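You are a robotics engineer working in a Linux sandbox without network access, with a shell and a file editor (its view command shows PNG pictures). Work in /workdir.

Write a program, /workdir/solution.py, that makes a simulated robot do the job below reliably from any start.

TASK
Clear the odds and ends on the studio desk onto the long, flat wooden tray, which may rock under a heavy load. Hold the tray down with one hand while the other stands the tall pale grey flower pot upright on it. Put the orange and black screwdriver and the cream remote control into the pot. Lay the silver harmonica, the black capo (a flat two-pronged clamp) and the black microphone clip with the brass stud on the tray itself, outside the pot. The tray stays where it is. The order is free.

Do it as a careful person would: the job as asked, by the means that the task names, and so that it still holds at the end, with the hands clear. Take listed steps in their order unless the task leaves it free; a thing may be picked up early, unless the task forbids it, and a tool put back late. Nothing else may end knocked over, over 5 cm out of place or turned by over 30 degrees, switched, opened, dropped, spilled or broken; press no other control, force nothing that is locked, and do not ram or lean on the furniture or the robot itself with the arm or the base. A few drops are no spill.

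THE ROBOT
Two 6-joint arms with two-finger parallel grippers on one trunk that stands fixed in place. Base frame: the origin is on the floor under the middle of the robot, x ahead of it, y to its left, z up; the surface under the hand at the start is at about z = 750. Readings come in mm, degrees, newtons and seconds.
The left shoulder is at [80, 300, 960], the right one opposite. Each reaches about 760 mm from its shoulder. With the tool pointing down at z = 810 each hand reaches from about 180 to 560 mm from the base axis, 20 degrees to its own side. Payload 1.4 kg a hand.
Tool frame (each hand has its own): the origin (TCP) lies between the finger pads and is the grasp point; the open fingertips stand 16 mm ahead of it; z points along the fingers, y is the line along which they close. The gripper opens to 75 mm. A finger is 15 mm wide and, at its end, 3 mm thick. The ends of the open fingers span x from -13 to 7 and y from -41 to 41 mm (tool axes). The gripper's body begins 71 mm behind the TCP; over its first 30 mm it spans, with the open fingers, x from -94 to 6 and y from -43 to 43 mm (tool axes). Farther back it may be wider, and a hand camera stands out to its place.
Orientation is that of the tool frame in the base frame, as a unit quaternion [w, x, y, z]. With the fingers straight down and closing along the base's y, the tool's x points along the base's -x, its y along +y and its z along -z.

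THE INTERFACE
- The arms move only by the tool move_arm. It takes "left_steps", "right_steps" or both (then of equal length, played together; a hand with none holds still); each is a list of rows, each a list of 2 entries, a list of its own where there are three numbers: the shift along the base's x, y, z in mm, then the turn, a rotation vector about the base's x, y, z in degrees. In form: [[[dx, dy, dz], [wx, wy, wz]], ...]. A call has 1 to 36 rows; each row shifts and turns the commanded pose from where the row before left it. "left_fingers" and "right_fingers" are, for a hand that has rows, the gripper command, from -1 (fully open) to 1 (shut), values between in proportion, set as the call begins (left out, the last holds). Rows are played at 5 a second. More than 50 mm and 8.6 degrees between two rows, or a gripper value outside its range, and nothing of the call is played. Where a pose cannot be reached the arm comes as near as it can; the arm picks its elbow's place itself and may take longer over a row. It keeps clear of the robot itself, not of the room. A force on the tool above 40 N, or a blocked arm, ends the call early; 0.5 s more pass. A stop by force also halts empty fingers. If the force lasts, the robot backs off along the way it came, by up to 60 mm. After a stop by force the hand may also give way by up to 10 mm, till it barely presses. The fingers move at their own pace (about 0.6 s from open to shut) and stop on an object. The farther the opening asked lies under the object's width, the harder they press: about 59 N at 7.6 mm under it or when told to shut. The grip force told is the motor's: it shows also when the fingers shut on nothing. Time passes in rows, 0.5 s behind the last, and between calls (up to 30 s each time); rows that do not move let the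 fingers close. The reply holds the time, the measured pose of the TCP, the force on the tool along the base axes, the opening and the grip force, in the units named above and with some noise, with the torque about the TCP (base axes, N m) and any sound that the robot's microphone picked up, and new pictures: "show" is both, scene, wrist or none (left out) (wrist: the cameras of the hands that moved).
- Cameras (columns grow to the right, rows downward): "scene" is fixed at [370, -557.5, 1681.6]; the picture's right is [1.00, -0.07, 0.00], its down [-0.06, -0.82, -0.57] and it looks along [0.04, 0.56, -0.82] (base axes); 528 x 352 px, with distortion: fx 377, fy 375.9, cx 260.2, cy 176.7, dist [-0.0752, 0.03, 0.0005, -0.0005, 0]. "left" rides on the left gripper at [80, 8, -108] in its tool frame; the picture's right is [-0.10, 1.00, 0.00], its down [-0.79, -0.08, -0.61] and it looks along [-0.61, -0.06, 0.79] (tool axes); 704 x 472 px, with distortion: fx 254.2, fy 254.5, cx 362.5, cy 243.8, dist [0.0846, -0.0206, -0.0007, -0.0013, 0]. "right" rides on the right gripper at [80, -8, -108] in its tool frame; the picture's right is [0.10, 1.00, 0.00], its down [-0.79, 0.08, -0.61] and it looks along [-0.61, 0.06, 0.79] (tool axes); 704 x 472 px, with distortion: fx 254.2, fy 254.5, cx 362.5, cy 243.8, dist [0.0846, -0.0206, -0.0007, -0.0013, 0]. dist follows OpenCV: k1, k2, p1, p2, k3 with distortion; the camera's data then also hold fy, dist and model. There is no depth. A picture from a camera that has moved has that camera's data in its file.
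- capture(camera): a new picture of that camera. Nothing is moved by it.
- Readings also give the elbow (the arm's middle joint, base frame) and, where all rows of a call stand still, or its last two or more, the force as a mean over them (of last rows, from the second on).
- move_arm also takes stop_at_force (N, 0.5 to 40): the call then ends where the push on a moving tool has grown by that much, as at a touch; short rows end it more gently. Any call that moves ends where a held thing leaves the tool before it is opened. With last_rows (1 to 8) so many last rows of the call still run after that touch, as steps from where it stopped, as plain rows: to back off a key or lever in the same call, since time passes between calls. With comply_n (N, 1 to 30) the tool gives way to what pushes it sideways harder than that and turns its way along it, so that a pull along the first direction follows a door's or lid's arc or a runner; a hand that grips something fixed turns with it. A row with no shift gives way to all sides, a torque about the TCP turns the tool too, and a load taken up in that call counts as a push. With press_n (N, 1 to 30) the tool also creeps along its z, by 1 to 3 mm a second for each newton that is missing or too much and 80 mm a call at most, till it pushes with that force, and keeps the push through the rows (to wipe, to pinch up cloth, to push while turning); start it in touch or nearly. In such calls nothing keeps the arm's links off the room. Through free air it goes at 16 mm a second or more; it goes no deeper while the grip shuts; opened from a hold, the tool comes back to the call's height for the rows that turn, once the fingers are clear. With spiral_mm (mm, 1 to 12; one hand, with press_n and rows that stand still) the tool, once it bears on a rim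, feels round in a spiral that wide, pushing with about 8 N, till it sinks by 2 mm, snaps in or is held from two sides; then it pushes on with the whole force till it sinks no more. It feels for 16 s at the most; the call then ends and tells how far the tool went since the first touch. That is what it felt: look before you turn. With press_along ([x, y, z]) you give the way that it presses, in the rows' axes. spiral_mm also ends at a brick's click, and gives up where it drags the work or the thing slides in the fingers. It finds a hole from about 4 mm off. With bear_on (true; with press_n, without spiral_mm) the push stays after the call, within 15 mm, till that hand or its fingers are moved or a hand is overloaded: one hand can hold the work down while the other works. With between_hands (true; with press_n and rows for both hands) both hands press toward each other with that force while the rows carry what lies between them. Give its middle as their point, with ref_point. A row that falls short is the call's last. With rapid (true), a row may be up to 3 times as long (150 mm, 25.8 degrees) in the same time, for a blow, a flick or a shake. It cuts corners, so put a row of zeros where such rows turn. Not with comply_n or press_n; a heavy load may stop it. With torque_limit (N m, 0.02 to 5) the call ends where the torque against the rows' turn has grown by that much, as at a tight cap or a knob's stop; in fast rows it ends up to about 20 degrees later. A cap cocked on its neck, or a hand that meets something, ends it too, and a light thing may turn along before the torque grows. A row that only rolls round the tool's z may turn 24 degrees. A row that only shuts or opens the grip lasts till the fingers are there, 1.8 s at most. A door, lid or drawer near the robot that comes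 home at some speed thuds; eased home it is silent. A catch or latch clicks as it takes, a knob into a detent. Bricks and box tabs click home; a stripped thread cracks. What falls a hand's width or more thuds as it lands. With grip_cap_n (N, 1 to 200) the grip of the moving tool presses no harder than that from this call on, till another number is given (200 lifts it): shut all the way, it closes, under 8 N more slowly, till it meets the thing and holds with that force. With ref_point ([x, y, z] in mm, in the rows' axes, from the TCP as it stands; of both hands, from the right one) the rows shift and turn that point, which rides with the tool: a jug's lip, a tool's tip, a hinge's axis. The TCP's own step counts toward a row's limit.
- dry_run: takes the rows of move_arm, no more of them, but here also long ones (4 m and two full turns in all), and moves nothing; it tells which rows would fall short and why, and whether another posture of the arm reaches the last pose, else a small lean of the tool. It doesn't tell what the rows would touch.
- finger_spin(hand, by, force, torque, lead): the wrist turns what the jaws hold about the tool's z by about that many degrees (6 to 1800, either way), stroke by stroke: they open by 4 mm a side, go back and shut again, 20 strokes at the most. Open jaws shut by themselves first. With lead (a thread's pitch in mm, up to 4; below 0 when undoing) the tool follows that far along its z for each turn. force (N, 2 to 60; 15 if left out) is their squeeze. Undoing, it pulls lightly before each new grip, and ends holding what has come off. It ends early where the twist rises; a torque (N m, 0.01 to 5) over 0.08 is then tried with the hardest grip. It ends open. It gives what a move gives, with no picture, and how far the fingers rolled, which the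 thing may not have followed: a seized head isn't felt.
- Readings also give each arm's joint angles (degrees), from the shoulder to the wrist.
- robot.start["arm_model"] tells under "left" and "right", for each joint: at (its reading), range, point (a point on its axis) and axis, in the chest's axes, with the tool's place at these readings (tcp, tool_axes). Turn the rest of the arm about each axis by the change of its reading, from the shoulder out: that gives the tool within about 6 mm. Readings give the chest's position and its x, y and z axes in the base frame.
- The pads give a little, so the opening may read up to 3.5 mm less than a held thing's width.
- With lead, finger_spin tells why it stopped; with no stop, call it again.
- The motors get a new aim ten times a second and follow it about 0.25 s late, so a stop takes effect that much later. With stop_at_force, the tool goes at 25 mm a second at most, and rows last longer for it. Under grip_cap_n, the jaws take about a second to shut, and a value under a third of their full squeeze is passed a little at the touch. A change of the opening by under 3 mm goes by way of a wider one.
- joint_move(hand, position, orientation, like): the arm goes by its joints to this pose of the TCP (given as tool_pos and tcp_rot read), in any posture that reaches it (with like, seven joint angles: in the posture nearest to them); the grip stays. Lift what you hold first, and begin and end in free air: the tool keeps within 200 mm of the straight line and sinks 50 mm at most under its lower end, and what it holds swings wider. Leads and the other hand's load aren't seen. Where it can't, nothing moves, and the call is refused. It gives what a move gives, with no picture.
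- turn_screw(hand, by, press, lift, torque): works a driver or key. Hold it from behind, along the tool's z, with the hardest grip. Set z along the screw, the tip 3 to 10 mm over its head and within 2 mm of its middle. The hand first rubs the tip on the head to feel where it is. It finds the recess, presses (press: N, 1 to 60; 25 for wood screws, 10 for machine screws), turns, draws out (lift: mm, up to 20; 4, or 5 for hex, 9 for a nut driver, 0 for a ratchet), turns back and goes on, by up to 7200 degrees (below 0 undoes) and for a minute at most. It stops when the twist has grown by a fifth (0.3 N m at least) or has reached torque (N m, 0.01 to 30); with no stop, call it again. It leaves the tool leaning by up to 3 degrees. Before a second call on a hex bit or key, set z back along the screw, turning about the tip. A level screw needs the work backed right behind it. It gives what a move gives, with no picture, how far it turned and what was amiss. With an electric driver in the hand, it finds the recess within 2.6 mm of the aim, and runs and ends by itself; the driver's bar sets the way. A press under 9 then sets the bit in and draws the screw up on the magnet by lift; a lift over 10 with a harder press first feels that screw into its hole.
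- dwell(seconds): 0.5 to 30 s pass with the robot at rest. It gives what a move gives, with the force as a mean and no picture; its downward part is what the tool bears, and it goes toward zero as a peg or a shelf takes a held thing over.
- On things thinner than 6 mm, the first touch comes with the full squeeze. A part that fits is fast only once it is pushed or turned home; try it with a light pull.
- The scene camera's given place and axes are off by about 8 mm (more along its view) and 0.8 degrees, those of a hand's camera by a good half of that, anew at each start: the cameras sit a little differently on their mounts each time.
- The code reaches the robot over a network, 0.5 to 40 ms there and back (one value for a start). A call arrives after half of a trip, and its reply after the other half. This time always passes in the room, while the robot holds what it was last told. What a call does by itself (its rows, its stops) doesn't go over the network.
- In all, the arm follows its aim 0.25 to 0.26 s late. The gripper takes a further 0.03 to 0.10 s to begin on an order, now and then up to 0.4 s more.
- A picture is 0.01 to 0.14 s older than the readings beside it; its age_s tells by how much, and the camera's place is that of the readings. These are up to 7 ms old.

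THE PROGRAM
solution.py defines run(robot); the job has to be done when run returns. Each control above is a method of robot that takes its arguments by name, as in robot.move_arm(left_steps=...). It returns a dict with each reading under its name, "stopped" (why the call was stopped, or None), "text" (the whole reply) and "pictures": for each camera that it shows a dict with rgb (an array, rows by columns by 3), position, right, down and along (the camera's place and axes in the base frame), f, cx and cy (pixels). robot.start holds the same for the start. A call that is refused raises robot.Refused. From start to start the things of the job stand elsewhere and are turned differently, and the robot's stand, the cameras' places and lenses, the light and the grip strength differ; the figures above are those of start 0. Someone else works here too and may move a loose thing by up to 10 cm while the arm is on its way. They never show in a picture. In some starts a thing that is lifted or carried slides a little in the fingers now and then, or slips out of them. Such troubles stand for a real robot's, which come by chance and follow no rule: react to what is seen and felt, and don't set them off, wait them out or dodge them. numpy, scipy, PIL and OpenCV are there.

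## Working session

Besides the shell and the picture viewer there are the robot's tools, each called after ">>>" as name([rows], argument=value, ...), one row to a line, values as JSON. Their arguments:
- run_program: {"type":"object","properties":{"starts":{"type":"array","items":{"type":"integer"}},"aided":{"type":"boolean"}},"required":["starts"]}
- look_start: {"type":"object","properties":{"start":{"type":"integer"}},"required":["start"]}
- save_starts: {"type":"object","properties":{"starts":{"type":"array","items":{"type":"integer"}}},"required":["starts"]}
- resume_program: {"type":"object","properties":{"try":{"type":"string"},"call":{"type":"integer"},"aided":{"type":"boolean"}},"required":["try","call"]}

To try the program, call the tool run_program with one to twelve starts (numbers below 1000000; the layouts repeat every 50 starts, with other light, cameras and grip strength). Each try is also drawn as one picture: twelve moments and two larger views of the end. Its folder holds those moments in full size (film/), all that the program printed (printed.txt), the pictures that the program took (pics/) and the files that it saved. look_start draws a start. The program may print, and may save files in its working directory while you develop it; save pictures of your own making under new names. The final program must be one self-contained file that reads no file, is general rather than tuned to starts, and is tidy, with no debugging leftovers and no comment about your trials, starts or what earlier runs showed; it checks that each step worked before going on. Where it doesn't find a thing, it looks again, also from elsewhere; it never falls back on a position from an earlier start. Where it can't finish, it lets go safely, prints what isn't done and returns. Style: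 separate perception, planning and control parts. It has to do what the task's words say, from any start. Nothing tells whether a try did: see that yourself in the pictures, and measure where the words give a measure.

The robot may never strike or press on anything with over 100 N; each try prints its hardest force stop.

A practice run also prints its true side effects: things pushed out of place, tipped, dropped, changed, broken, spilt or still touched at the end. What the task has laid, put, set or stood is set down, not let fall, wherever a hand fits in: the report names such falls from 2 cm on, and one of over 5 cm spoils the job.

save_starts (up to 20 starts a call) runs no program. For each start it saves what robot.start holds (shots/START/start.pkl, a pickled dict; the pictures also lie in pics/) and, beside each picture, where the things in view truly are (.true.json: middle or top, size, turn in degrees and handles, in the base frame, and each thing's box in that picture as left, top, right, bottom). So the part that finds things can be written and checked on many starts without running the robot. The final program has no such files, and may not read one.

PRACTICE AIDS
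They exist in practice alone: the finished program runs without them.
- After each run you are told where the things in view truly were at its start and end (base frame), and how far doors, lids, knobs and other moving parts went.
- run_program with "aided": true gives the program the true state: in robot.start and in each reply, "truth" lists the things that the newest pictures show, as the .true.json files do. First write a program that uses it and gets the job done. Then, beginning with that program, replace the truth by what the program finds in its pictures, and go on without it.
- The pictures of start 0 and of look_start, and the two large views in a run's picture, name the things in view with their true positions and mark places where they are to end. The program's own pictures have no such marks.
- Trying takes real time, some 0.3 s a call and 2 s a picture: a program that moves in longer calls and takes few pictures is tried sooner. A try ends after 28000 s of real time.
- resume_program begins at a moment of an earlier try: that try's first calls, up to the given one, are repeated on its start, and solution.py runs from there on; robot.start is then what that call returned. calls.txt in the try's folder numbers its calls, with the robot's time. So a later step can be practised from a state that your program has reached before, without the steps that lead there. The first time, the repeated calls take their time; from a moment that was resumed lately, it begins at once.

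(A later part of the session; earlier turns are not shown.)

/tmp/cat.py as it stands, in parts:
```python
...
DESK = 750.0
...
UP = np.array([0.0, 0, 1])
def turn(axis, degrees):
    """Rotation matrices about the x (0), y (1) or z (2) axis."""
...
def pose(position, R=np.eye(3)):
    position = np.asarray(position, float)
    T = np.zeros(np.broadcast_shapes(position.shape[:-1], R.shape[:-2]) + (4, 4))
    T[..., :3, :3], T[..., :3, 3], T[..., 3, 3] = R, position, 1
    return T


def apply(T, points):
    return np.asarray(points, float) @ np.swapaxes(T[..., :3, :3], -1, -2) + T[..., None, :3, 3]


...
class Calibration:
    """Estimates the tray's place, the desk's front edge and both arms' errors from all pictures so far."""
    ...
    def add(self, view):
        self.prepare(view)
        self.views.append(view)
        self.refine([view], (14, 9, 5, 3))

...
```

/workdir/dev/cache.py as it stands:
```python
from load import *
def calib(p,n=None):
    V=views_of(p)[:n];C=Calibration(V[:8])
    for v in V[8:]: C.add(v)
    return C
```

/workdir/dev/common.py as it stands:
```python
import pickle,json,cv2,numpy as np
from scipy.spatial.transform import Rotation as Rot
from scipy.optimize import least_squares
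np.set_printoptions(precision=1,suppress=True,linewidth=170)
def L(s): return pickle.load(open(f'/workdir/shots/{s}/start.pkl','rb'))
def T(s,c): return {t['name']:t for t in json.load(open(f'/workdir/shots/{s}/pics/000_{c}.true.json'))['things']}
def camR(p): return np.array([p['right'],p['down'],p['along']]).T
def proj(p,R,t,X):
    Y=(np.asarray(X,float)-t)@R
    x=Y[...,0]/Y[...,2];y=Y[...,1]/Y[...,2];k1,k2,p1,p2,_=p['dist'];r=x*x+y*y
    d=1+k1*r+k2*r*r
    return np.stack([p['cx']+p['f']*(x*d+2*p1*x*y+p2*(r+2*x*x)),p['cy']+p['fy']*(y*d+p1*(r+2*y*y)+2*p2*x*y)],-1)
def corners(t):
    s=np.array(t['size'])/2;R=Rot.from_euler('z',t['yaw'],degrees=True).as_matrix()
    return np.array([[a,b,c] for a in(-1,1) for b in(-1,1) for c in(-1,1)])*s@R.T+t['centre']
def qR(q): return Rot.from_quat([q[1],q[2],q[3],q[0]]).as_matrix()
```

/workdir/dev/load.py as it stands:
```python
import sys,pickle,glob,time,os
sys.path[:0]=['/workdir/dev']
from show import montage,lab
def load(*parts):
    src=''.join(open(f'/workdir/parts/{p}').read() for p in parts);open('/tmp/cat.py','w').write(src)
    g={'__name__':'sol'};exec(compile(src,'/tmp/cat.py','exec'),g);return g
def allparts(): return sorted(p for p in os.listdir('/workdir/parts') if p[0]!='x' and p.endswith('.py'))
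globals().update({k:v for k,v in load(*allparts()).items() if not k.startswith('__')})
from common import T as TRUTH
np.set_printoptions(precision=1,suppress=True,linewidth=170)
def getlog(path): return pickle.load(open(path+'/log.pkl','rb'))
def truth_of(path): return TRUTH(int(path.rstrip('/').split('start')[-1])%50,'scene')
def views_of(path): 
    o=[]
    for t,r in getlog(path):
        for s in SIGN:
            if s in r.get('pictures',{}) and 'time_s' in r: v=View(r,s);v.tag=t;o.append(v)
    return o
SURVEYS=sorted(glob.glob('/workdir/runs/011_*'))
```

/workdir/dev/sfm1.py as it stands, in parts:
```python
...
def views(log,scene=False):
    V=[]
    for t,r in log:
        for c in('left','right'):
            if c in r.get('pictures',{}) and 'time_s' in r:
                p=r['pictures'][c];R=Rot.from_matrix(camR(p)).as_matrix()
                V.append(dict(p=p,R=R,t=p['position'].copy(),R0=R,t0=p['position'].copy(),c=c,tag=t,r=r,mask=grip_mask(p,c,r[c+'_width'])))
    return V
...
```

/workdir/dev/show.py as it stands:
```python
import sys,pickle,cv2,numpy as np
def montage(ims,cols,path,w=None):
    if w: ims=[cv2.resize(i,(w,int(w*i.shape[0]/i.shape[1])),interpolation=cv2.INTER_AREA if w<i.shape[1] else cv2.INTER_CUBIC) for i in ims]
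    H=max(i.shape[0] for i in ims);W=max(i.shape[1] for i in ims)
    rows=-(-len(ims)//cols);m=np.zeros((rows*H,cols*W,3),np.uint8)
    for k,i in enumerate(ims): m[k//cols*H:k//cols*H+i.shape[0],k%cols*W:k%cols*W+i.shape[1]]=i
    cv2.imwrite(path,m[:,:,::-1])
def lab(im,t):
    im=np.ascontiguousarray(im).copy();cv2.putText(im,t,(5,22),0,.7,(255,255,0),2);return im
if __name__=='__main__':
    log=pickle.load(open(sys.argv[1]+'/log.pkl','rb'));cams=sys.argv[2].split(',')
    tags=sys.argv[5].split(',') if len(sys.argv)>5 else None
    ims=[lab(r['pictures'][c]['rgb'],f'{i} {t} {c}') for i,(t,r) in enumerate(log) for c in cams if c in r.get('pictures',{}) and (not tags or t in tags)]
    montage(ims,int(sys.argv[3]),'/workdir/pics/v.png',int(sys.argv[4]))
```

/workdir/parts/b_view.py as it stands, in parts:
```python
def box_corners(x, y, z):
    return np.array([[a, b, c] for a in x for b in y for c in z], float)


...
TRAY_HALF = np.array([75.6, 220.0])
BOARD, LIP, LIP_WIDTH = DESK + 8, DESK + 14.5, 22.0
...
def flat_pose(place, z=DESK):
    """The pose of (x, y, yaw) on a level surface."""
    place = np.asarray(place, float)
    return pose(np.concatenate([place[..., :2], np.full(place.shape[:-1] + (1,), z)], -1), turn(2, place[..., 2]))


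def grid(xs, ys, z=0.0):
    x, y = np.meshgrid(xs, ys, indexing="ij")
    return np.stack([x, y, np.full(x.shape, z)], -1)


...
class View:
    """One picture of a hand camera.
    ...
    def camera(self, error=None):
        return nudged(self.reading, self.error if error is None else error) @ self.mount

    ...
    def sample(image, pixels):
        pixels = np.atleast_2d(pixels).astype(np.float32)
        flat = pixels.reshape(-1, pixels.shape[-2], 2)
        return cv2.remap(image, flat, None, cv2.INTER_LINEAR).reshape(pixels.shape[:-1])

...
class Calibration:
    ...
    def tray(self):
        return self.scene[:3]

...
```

View /workdir/pics/v1.png

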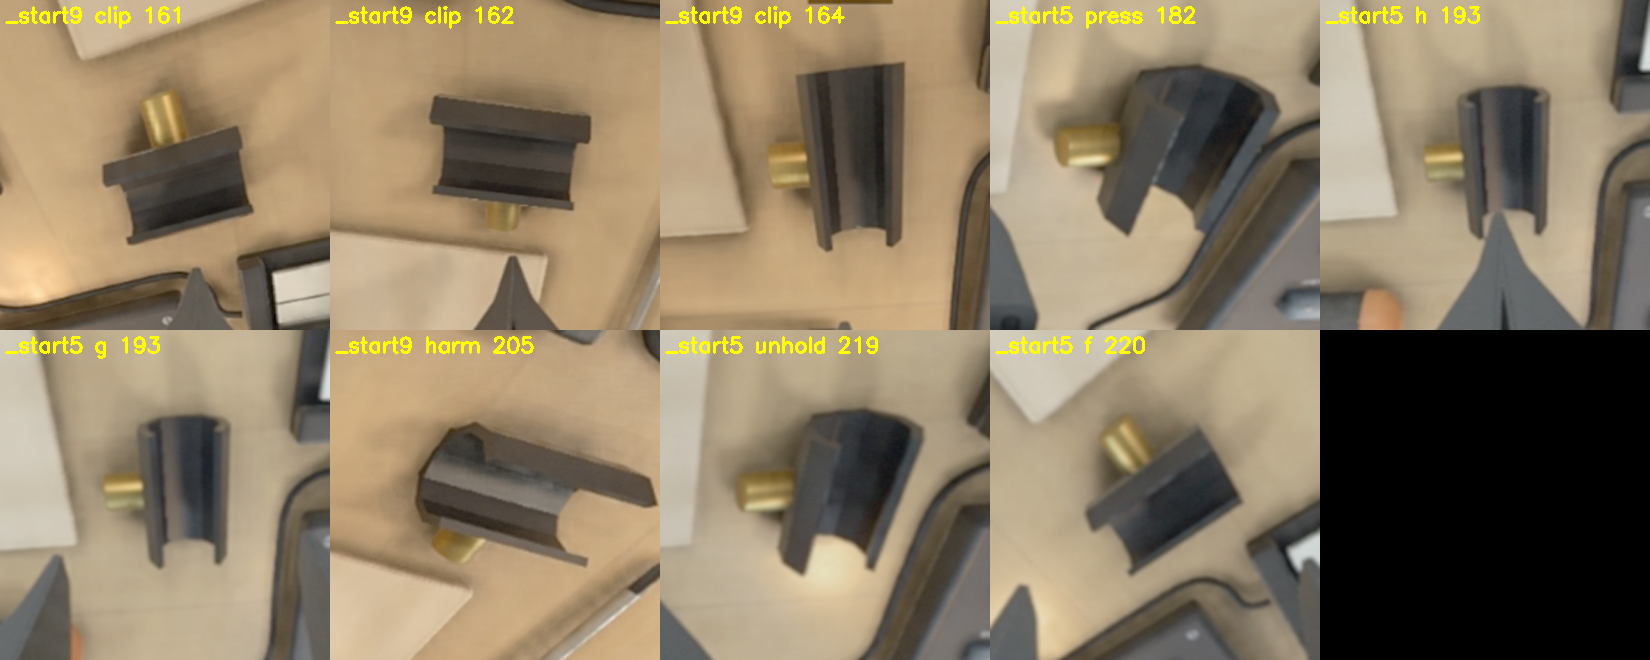

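View /workdir/pics/v.png

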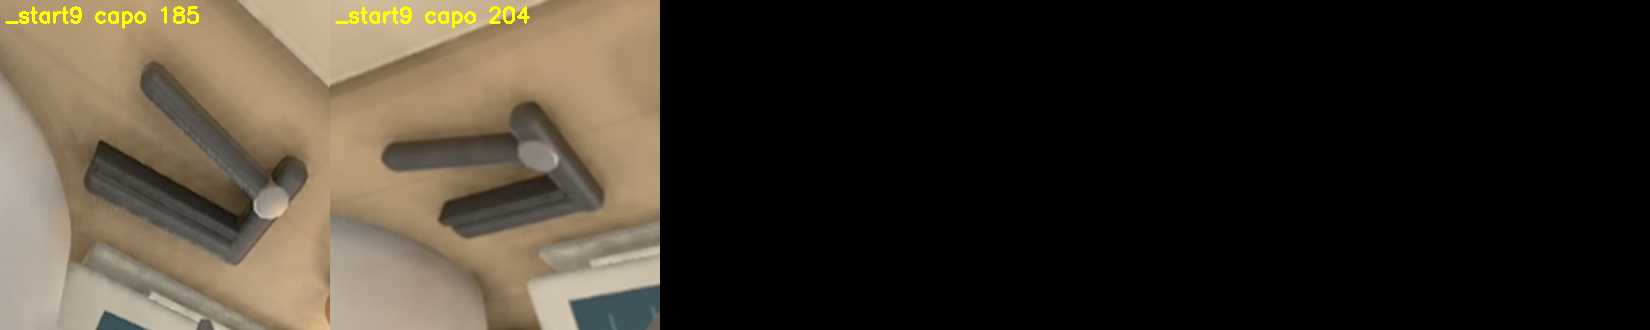

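```bash
cd /workdir/dev; python3 - <<'E'
from cache import *
r=getlog('/workdir/runs/011_start44')[0][1]
im=r['pictures']['scene']['rgb'];print({k:v for k,v in r['pictures']['scene'].items() if k!='rgb'})
cv2.imwrite('../pics/v1.png',cv2.resize((255*(im/255.)**.7).astype(np.uint8),None,fx=3,fy=3,interpolation=cv2.INTER_CUBIC)[...,::-1])
E
```

```text
{'position': array([1115.3, -250.1, 1517.6]), 'right': array([0.4, 0.9, 0. ]), 'down': array([ 0.6, -0.2, -0.8]), 'along': array([-0.7,  0.3, -0.6]), 'f': 441.5, 'cx': 260.2, 'cy': 176.7, 'fy': 440.2, 'dist': array([-0.1,  0. ,  0. , -0. ,  0. ]), 'model': 'radial', 'age_s': 0.078}
```

View /workdir/pics/v1.png

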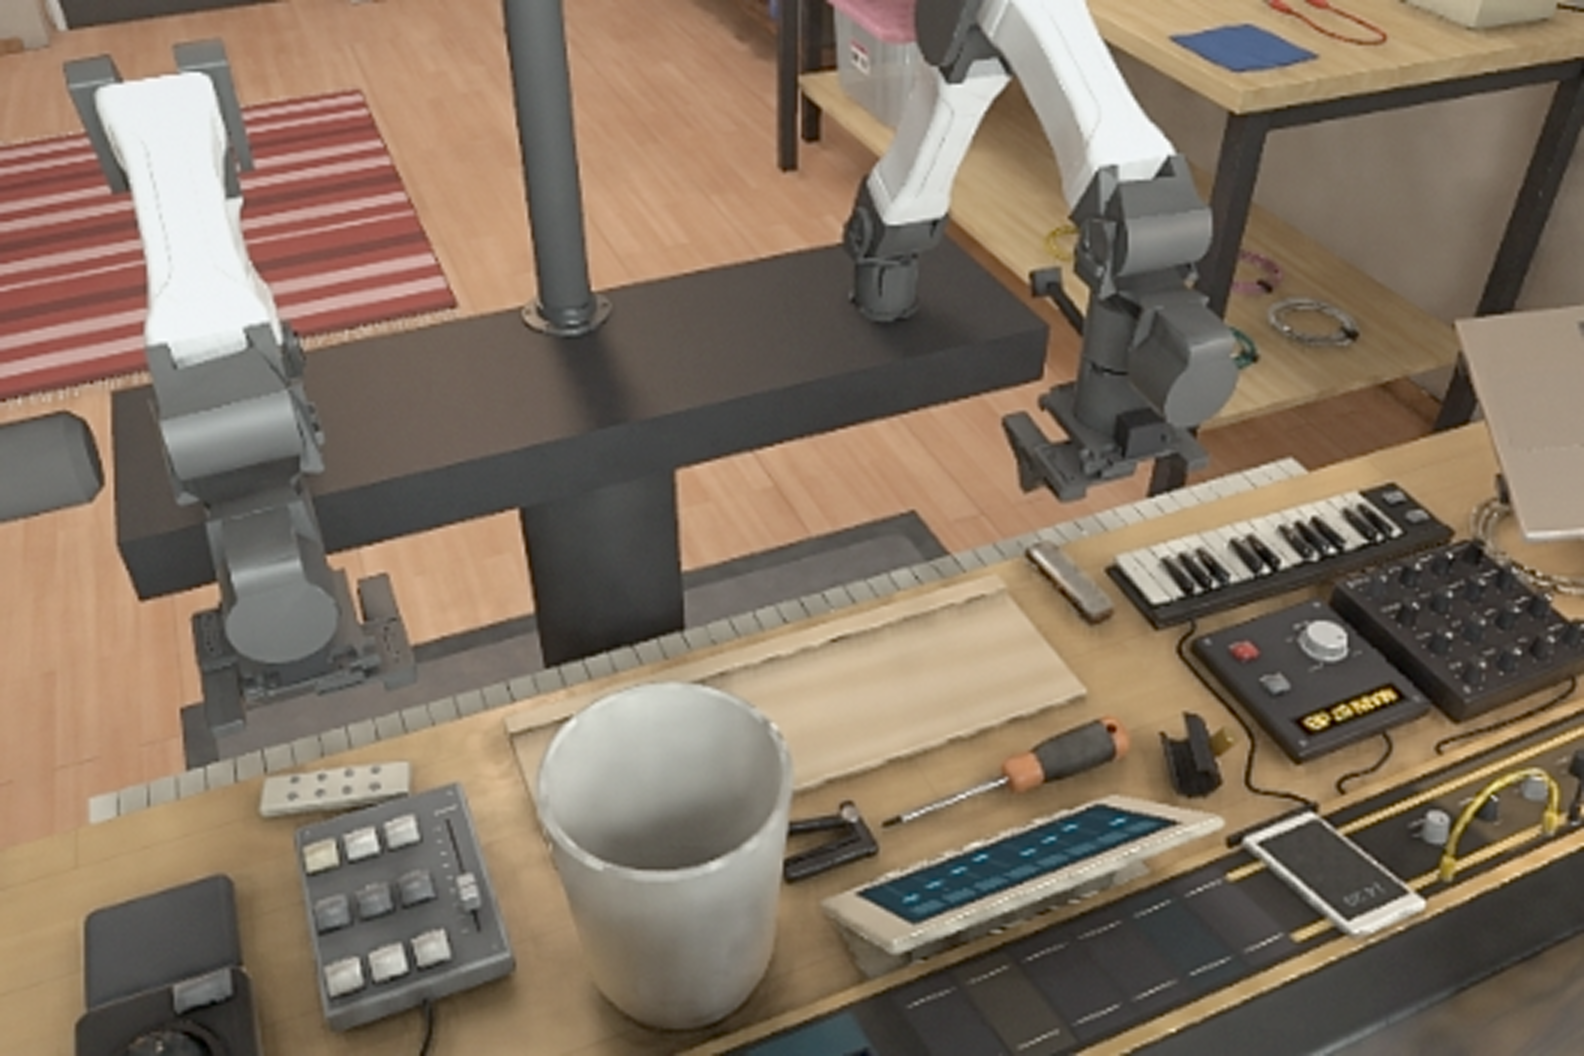

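```bash
cd /workdir; cat > dev/cache.py <<'E'
from load import *
def calib(p,n=None):
    V=views_of(p)[:n];C=Calibration(V[:8])
    for v in V[8:]: C.add(v)
    return C
E
cd dev; python3 - <<'E'
from cache import *
ims=[]
for p,k in[(SURVEYS[0],4),(SURVEYS[2],2),(SURVEYS[3],7),(SURVEYS[5],3)]:
    C=calib(p);v=C.views[k];print(p,v.tag,v.side)
    t=cv2.applyColorMap(np.clip((v.tint+.7)/1.6*255,0,255).astype(np.uint8),cv2.COLORMAP_TURBO)[...,::-1]
    l=cv2.applyColorMap(np.clip((v.light+2.2)/3.2*255,0,255).astype(np.uint8),cv2.COLORMAP_TURBO)[...,::-1]
    ims+=[a[:330] for a in(v.lens['rgb'],t,l)]
montage(ims,3,'../pics/v.png',660)
E
```

```text
/workdir/runs/011_start23 C left
/workdir/runs/011_start39 B left
/workdir/runs/011_start4 C right
/workdir/runs/011_start9 D left
```

View /workdir/pics/v.png

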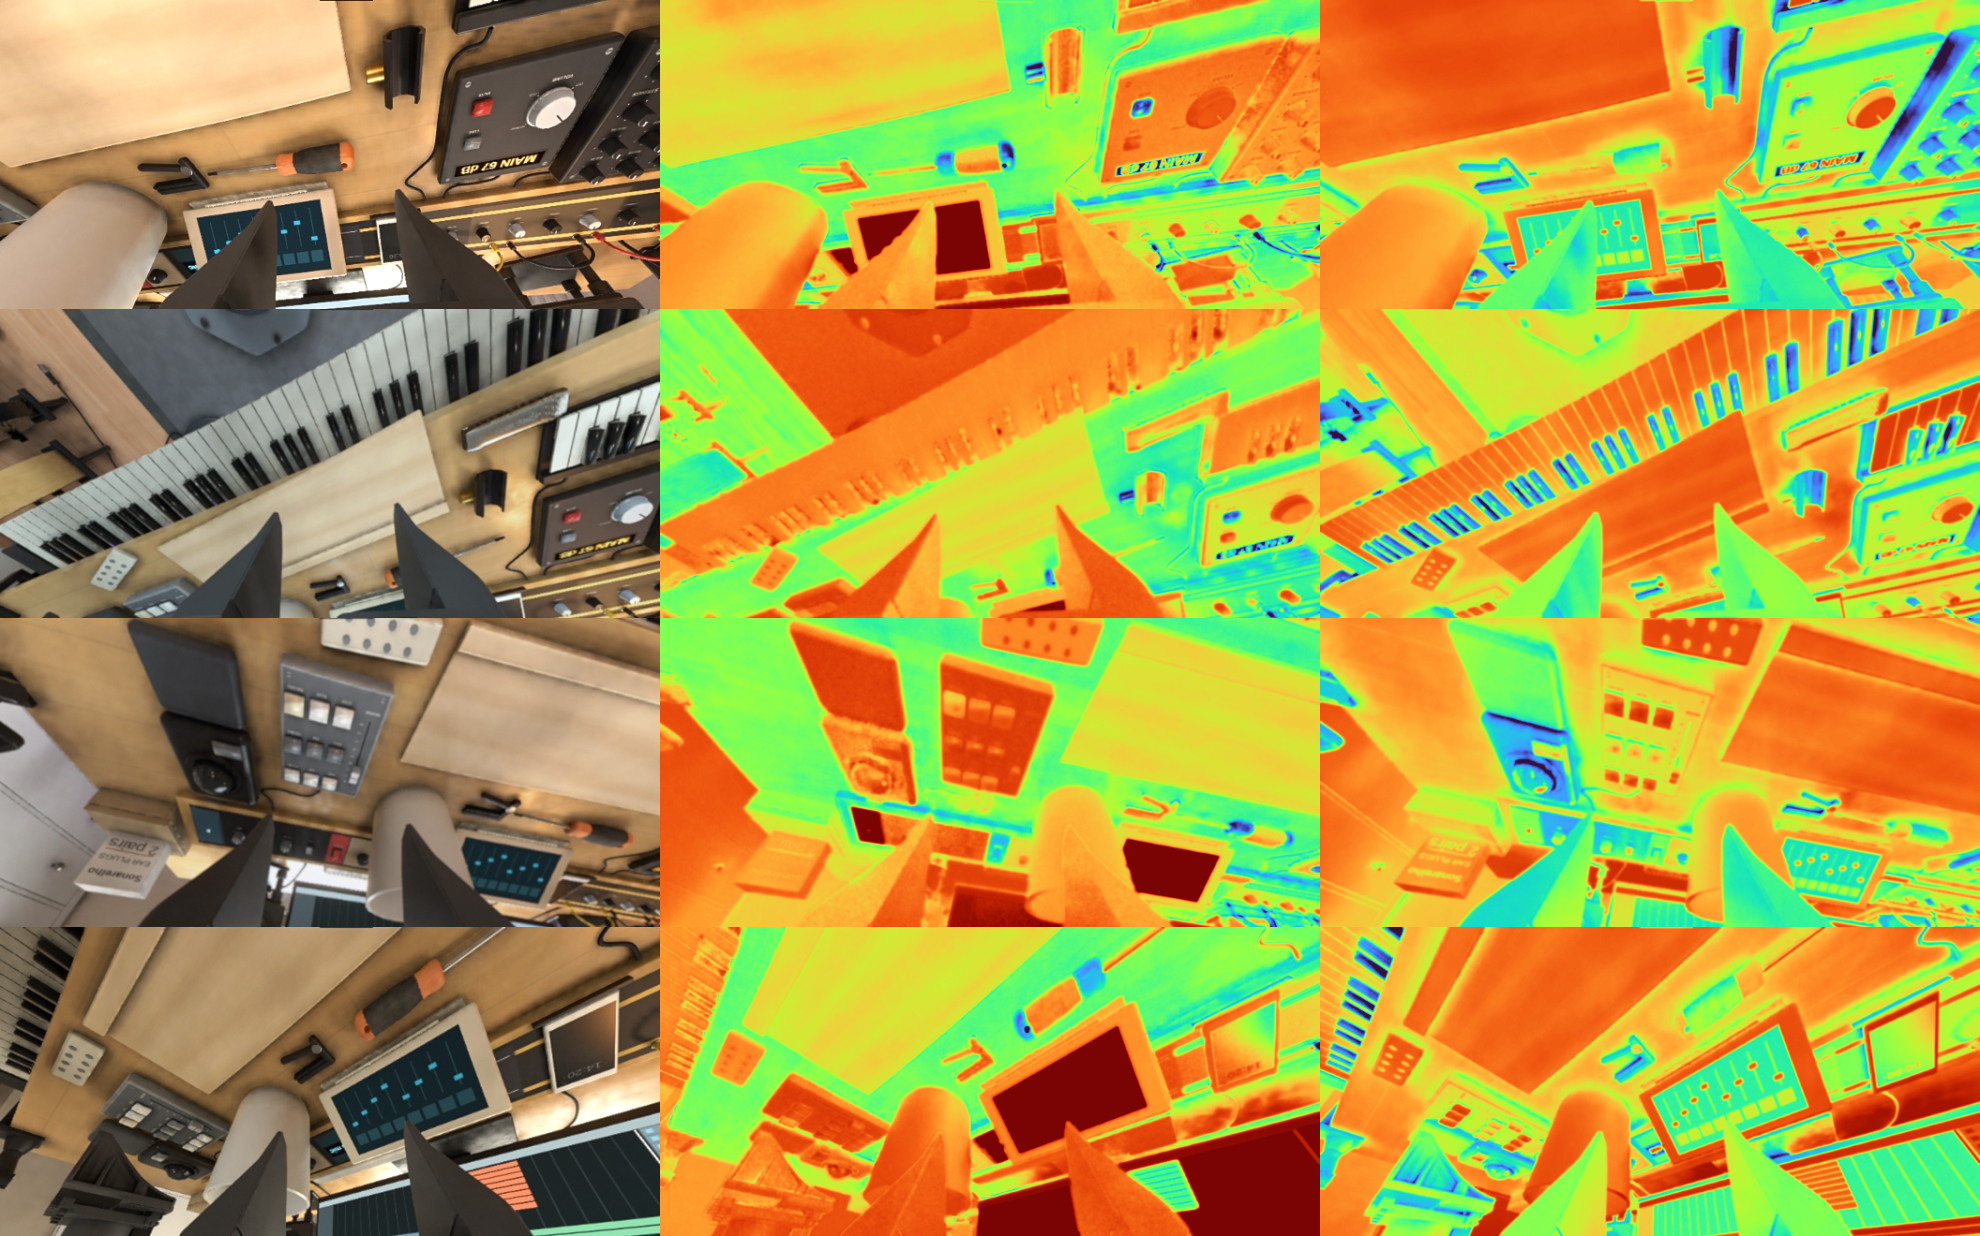

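```bash
cd /workdir; sed -i '/view.edge_points/d' parts/b_view.py; cat > parts/c_things.py <<'E'


# =============================================================================
# Perception: the things, found by matching their shapes and colours in the pictures
# =============================================================================

POT_HEIGHT, POT_RADIUS, POT_FOOT, POT_WALL, POT_FLOOR = 185.0, 73.0, 60.0, 8.0, 9.0
CIRCLE = turn(2, np.arange(0, 360, 15.0))[..., 0]


def rod(start, end, radius):
    """Corners of a round bar."""
    start, end = np.array(start, float), np.array(end, float)
    across = np.linalg.svd((end - start)[None])[2][1:]
    ring = radius * CIRCLE[::2, :2] @ across
    return np.vstack([start + ring, end + ring])


def capo_parts(hand):
    parts = [("black", box_corners((10, 26), (-35, 28), (0, 12))), ("black", rod((-25, 31, 6), (25, 31, 6), 5.5)),
             ("black", rod((-7, 28, 6), (-20, -35, 6), 4.5)), ("metal", rod((-7, 29, 6), (-7, 29, 12), 6))]
    return [(look, corners * [1, hand, 1]) for look, corners in parts]


def clip_parts(roll):
    arc = turn(0, np.arange(135, 406, 30.0))[..., 1] * 17.5
    parts = [("warm", rod((0, -17, 0), (0, -35, 0), 7.5)), ("black", np.vstack([arc + [x, 0, 0] for x in (-27.5, 27.5)]))]
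    return [(look, corners @ turn(0, roll).T + [0, 0, 17]) for look, corners in parts]


# For each thing the ways it can lie; each is a list of convex parts (look, corners) over the origin.
SHAPES = {
    "pot": [[("grey", np.vstack([POT_FOOT * CIRCLE, POT_RADIUS * CIRCLE + POT_HEIGHT * UP]))]],
    "screwdriver": [[("metal", rod((-10, 0, 15), (102, 0, 13), 3)), ("warm", rod((-101, 0, 15), (-88, 0, 15), 14)),
                     ("warm", rod((-32, 0, 15), (-11, 0, 15), 13)), ("black", rod((-88, 0, 15), (-32, 0, 15), 16))]],
    "remote": [[("cream", box_corners((-55, 55), (-17, 17), (0, 11)))]],
    "harmonica": [[("metal", box_corners((-51, 51), (-14, 14), (0, 20)))]],
    "capo": [capo_parts(1), capo_parts(-1)],
    "clip": [clip_parts(0), clip_parts(-60)],
    "tablet": [[("teal", box_corners((-48, 48), (-102, 102), (4, 5)) @ turn(1, -42).T + 59 * UP)]],
}
CELL = 2.0
PLAN_ORIGIN = np.array([250.0, -640])
PLAN = grid(PLAN_ORIGIN[0] + CELL * np.arange(280), PLAN_ORIGIN[1] + CELL * np.arange(620))


def ramp(x, low, high):
    return np.clip((x - low) / (high - low), 0, 1)


def fill(image, pixels, value):
    cv2.fillConvexPoly(image, cv2.convexHull(np.round(pixels * 8).astype(np.int32)), value, shift=3)


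def plan_pixels(points):
    return (points[..., 1::-1] - PLAN_ORIGIN[::-1]) / CELL


def on_tray(tray, points, margin=0.0):
    return (abs((points[..., :2] - tray[:2]) @ turn(2, tray[2])[:2, :2]) < TRAY_HALF - margin).all(-1)


class Thing:
    """A thing that lies at place (x, y, yaw) on a surface of height ground."""

    def __init__(self, name, parts, place, ground, quality=0.0):
        self.name, self.parts, self.place, self.ground, self.quality = name, parts, np.array(place, float), ground, quality
        self.pose = flat_pose(self.place, ground)
        self.solids = [apply(self.pose, corners) for _, corners in parts]

    def at(self, place, ground=None):
        return Thing(self.name, self.parts, place, self.ground if ground is None else ground, self.quality)


class Sight:
    """A view with its pixels sorted by look, each from 0 to 1."""

    def __init__(self, view, tray):
        self.view, self.camera, self.usable = view, view.camera(), view.usable.copy()
        board = np.zeros(view.tint.shape, np.float32)
        for y in np.arange(-TRAY_HALF[1], TRAY_HALF[1], 20):
            strip = box_corners((-TRAY_HALF[0] - 1, TRAY_HALF[0] + 1), (y - 1, y + 21), (0, LIP - DESK - 3))
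            fill(board, self.project(apply(flat_pose(tray), strip)), 1)
        tint, light = view.tint, view.light - 0.25 * board
        neutral = ramp(tint, 0.15 + 0.22 * board, 0.35 + 0.12 * board)
        dark, warm = ramp(-light, 0.45, 0.95), ramp(-tint, 0.1, 0.3)
        wood = (1 - neutral) * (1 - dark) * (1 - warm)
        self.looks = {"wood": wood, "warm": warm, "metal": (1 - wood) * (1 - warm), "teal": ramp(tint, 0.75, 0.95),
                      "black": np.maximum(dark * (1 - warm), neutral * ramp(-light, 0.0, 0.4)),
                      "cream": neutral * ramp(light, -0.3, 0.1), "grey": neutral * ramp(light, -0.9, -0.5) * ramp(-tint, -0.85, -0.7)}

    def project(self, points):
        return self.view.project(points, self.camera)

    def hide(self, thing):
        """Leaves out the pixels of a thing that is accounted for."""
        for solid in thing.solids:
            pixels = self.project(solid)
            fill(self.usable, np.vstack([pixels + d for d in 2 * CIRCLE[::6, :2]]), 0)

    def share_seen(self, thing):
        return self.view.sample(self.usable, self.project(np.vstack(thing.solids))).mean()

    def tally(self, thing):
        """Matching and usable pixels of each part, and of the wood around the thing."""
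        outlines = [self.project(solid) for solid in thing.solids]
        everything = np.vstack(outlines)
        rim = int(np.clip(1100 / np.linalg.norm(self.camera[:3, 3] - thing.pose[:3, 3]), 2, 7))
        low = np.maximum(everything.min(0).astype(int) - rim - 1, 0)
        high = np.minimum(everything.max(0).astype(int) + rim + 2, self.usable.shape[::-1])
        counts = np.zeros((len(outlines) + 1, 2))
        if (high > low).all():
            window = np.s_[low[1]:high[1], low[0]:high[0]]
            labels = np.zeros((high - low)[::-1], np.uint8)
            for k, outline in enumerate(outlines):
                fill(labels, outline - low, k + 2)
            labels[(cv2.dilate(labels, np.ones((2 * rim + 1,) * 2, np.uint8)) > 0) & (labels == 0)] = 1
            for k, look in enumerate(["wood"] + [look for look, _ in thing.parts]):
                weights = self.usable[window][labels == k + 1]
                counts[k] = weights @ self.looks[look][window][labels == k + 1], weights.sum()
        return counts


def agreement(sights, thing):
    """How well the pictures bear the thing out, from 0 to 1."""
    counts = sum(sight.tally(thing) for sight in sights)
    shares, weights = counts[:, 0] / (counts[:, 1] + 10), np.sqrt(counts[1:, 1]) + 1e-6
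    around = {"pot": 0.3, "tablet": 0.0}.get(thing.name, 0.4)
    return around * shares[0] + (1 - around) * weights @ shares[1:] / weights.sum()


def fit(sights, thing, steps=(4, 2, 1, 0.5)):
    """The thing moved to where it agrees best with the pictures that show it."""
    seen = [(sight.share_seen(thing), sight) for sight in sights]
    sights = sorted((s for share, s in seen if share > 0.4), key=lambda s: np.linalg.norm(s.camera[:3, 3] - thing.pose[:3, 3]))[:4]
    thing = thing.at(thing.place)
    thing.quality = agreement(sights, thing) if sights else 0.0
    length = np.linalg.norm(np.vstack(thing.solids)[:, :2] - thing.place[:2], axis=1).max()
    ways = np.array([[1, 0, 0], [0, 1, 0], [0, 0, 70 / length]])[:2 if thing.name in ("pot", "tablet") else 3] @ turn(2, thing.place[2]).T
    for step in steps if sights else ():
        for _ in range(8):
            start = thing
            for way in np.vstack([ways, -ways]):
                trial = thing.at(thing.place + step * way)
                trial.quality = agreement(sights, trial)
                thing = trial if trial.quality > thing.quality else thing
            if thing is start:
                break
    return thing


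def plan_view(sights, looks, heights):
    """The looks as seen from above at the given heights; steep and near views count most."""
    points = PLAN + np.asarray(heights)[..., None] * UP
    sums, total = {look: 0 for look in looks}, 0
    for sight in sights:
        rays, pixels = sight.camera[:3, 3] - points, sight.project(points)
        weight = View.sample(sight.usable, pixels) * np.clip(rays[..., 2], 0, None) ** 3 / (rays ** 2).sum(-1) ** 2.5 * 9e4
        total = total + weight
        for look in looks:
            sums[look] = sums[look] + weight * View.sample(sight.looks[look], pixels)
    return {look: ((sums[look] + 0.004) / (total + 0.01)).astype(np.float32) for look in looks}


def candidates(sights, name, parts, tray, allowed, count):
    """The likeliest places of a shape, by sliding its outline over the plan view."""
    height = {"pot": 15, "tablet": 60}.get(name, np.vstack([corners for _, corners in parts])[:, 2].mean())
    ground = np.where(on_tray(tray, PLAN), BOARD, DESK)
    looks = ["wood"] + [look for look, _ in parts]
    maps = {look: cv2.resize(image, None, fx=0.5, fy=0.5, interpolation=cv2.INTER_AREA)
            for look, image in plan_view(sights, set(looks), ground + height).items()}
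    yaws = [0.0] if name in ("pot", "tablet") else np.arange(0, 180 if len(parts) == 1 else 360, 12.0)
    scores, size = [], 62
    for yaw in yaws:
        labels = np.zeros((2 * size, 2 * size), np.uint8)
        for k, (_, corners) in enumerate(parts):
            corners = corners[corners[:, 2] < 1] if name == "pot" else corners
            fill(labels, (corners @ turn(2, yaw).T)[:, 1::-1] / CELL + size + 0.5, k + 2)
        near, far = (cv2.dilate(labels, np.ones((n, n), np.uint8)) > 0 for n in (3, 11))
        labels[far & ~near] = 1
        areas = np.array([(labels == k + 1).sum() for k in range(len(looks))]) + 1
        weights = np.r_[0.4 * (name != "tablet"), 0.6 * np.sqrt(areas[1:]) / np.sqrt(areas[1:]).sum()] / areas
        kernels = {look: sum(weights[k] * (labels == k + 1) for k in range(len(looks)) if looks[k] == look) for look in maps}
        scores.append(sum(cv2.filter2D(maps[look], -1, 4 * cv2.resize(kernels[look], (size, size), interpolation=cv2.INTER_AREA)) for look in maps))
    spots, scores, found = PLAN[::2, ::2, :2] + CELL / 2, np.array(scores) * allowed[::2, ::2], []
    for _ in range(count):
        k, i, j = np.unravel_index(np.argmax(scores), scores.shape)
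        found.append(Thing(name, parts, np.r_[spots[i, j], yaws[k]], ground[2 * i, 2 * j]))
        alike = abs((np.array(yaws) - yaws[k] + 180) % 360 - 180) < 50
        scores[np.ix_(alike, np.arange(max(i - 5, 0), min(i + 6, len(spots))), np.arange(max(j - 5, 0), min(j + 6, spots.shape[1])))] = 0
    return found


def search(sights, name, tray, allowed):
    """The best match for a thing in the allowed cells of the plan."""
    rough = [fit(sights, thing, (4,)) for parts in SHAPES[name] for thing in candidates(sights, name, parts, tray, allowed, 4)]
    rough.sort(key=lambda thing: -thing.quality)
    return max((fit(sights, thing, (2, 1, 0.5)) for thing in rough[:3]), key=lambda thing: thing.quality)
E
cat > dev/tth.py <<'E'
from cache import *
NAMES={'tablet':None,'pot':'flower pot','screwdriver':'cross screwdriver','remote':'remote control','capo':'capo','clip':'microphone clip','harmonica':'harmonica'}
def draw(S,things):
    im=S.view.lens['rgb'].copy()
    for t in things:
        for s in t.solids: cv2.polylines(im,[cv2.convexHull(np.round(S.project(s)*8).astype(np.int32))],True,(0,255,0),1,cv2.LINE_AA,shift=3)
    return im
if __name__=='__main__':
  ims=[]
  for p in SURVEYS:
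    C=calib(p);tr=truth_of(p);S=[Sight(v,C.tray) for v in C.views]
    allowed=(PLAN[...,0]>C.scene[3])&(PLAN[...,0]<C.scene[3]+360)&(abs(PLAN[...,1])<560)
    print(p[-7:]);F=[]
    for n,tn in NAMES.items():
        t0=time.time();t=search(S,n,C.tray,allowed);F.append(t)
        for s in S: s.hide(t)
        ref=np.array(tr[tn]['centre'][:2]) if tn in tr else np.array(tr['capo']['centre'][:2])+[106,93]
        print('  %-12s'%n,t.place,t.place[:2]-ref,tr.get(tn,{}).get('yaw'),'q %.2f'%t.quality,[i for i,x in enumerate(SHAPES[n]) if x is t.parts],'%.1fs'%(time.time()-t0))
    if p[-2:] in sys.argv[1:]: ims+=[draw(s,F) for s in S]
  if ims: montage(ims,3,'../pics/v.png',660)
E
cd dev; python3 tth.py 44
```

```text
start23
  tablet       [680.  91.   0.] [ 0. -4.] None q 0.88 [0] 0.6s
  pot          [ 619.5 -119.     0. ] [-0.5  1. ] -90.0 q 0.81 [0] 0.8s
  screwdriver  [577.4 150.5 269.1] [-2.6  0.5] -90.0 q 0.76 [0] 1.6s
  remote       [ 368.5 -261.6   90.5] [-1.5 -1.6] -179.0 q 0.94 [0] 0.8s
  capo         [571.5   1.5  -0.8] [-2.5 -0.5] -90.0 q 0.84 [0] 2.1s
  clip         [ 458.9 -456.6  271.7] [ -41.1 -758.6] -90.0 q 0.76 [1] 2.1s
  harmonica    [394.5 316.9  14.6] [1.5 1.9] 13.0 q 0.79 [0] 0.7s
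start36
  tablet       [741.5  -6.    0. ] [11.5 -1. ] None q 0.89 [0] 0.5s
  pot          [ 675.5 -222.     0. ] [ 5.5 -2. ] -90.0 q 0.73 [0] 0.7s
  screwdriver  [634.   46.9 270.9] [ 4.  -3.1] -90.0 q 0.67 [0] 1.6s
  remote       [ 440.  -366.9   88.9] [ 5.  -1.9] 0.0 q 0.84 [0] 0.8s
  capo         [631.5 -99.   -1.6] [ 7.5 -1. ] -90.0 q 0.75 [0] 2.2s
  clip         [ 526.  -507.   177.8] [-114. -719.] 169.0 q 0.70 [1] 2.1s
  harmonica    [441.  217.4  89.4] [ 6.  -1.6] -90.0 q 0.78 [0] 0.8s
start39
  tablet       [735.  87.   0.] [ 5. -8.] None q 0.91 [0] 0.7s
  pot          [ 669.  -120.5    0. ] [-1.  -0.5] -90.0 q 0.83 [0] 1.0s
  screwdriver  [627.9 217.5  94.3] [-0.1  2.5] 94.0 q 0.71 [0] 2.0s
  remote       [ 427.4 -311.7  110.4] [ 0.4 -1.7] -159.0 q 0.88 [0] 1.0s
  capo         [624.5   0.5  -0.8] [ 0.5 -1.5] -90.0 q 0.86 [0] 2.5s
  clip         [517.9 292.1  -5.9] [-2.1  8.1] -93.0 q 0.76 [0] 2.1s
  harmonica    [438.  320.   88.1] [3. 1.] -90.0 q 0.79 [0] 0.7s
_start4
  tablet       [742.5  91.    0. ] [12.5 -4. ] None q 0.94 [0] 0.6s
  pot          [ 672.5 -118.5    0. ] [2.5 1.5] -90.0 q 0.76 [0] 0.7s
  screwdriver  [635.  150.9 269.1] [5.  0.9] -90.0 q 0.68 [0] 1.6s
  remote       [ 456.  -255.7   94.2] [ 6.  -0.7] 4.0 q 0.87 [0] 0.7s
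  capo         [630.   1.   0.] [ 6. -1.] -90.0 q 0.79 [0] 2.3s
  clip         [ 514.  -458.8  273.8] [ -36.  -760.8] -90.0 q 0.75 [1] 2.2s
  harmonica    [453.  292.5 179.3] [ 5.  -0.5] 178.0 q 0.82 [0] 0.7s
start44
  tablet       [678.5  90.    0. ] [-1.5 -5. ] None q 0.87 [0] 0.6s
  pot          [ 618. -119.    0.] [-2.  1.] -90.0 q 0.81 [0] 0.9s
  screwdriver  [575.  149.  270.2] [-5. -1.] -90.0 q 0.77 [0] 1.9s
  remote       [ 389.8 -312.5   76.9] [-1.2 -0.5] -13.0 q 0.90 [0] 0.9s
  capo         [570.    1.   -1.6] [-4. -1.] -90.0 q 0.83 [0] 2.5s
  clip         [612.6 290.1 158.2] [-9.4 -2.9] 65.0 q 0.76 [1] 2.3s
  harmonica    [406.2 314.9   3.3] [-1.8  1.9] 3.0 q 0.85 [0] 0.7s
_start9
  tablet       [639.  45.   0.] [9. 0.] None q 0.94 [0] 0.7s
  pot          [ 568.5 -171.5    0. ] [-1.5 -1.5] -90.0 q 0.81 [0] 1.1s
  screwdriver  [528.  146.   89.1] [-0.  2.] 89.0 q 0.79 [0] 2.0s
  remote       [ 334.  -316.1   89.9] [-1.  -1.1] 0.0 q 0.85 [0] 1.0s
  capo         [523.  -49.   -0.8] [-1. -1.] -90.0 q 0.83 [0] 2.5s
  clip         [449. 261.  -1.] [-1.  9.] -90.0 q 0.79 [0] 2.2s
  harmonica    [335.  265.5  91.4] [-0.  -3.5] -90.0 q 0.83 [0] 0.8s
```

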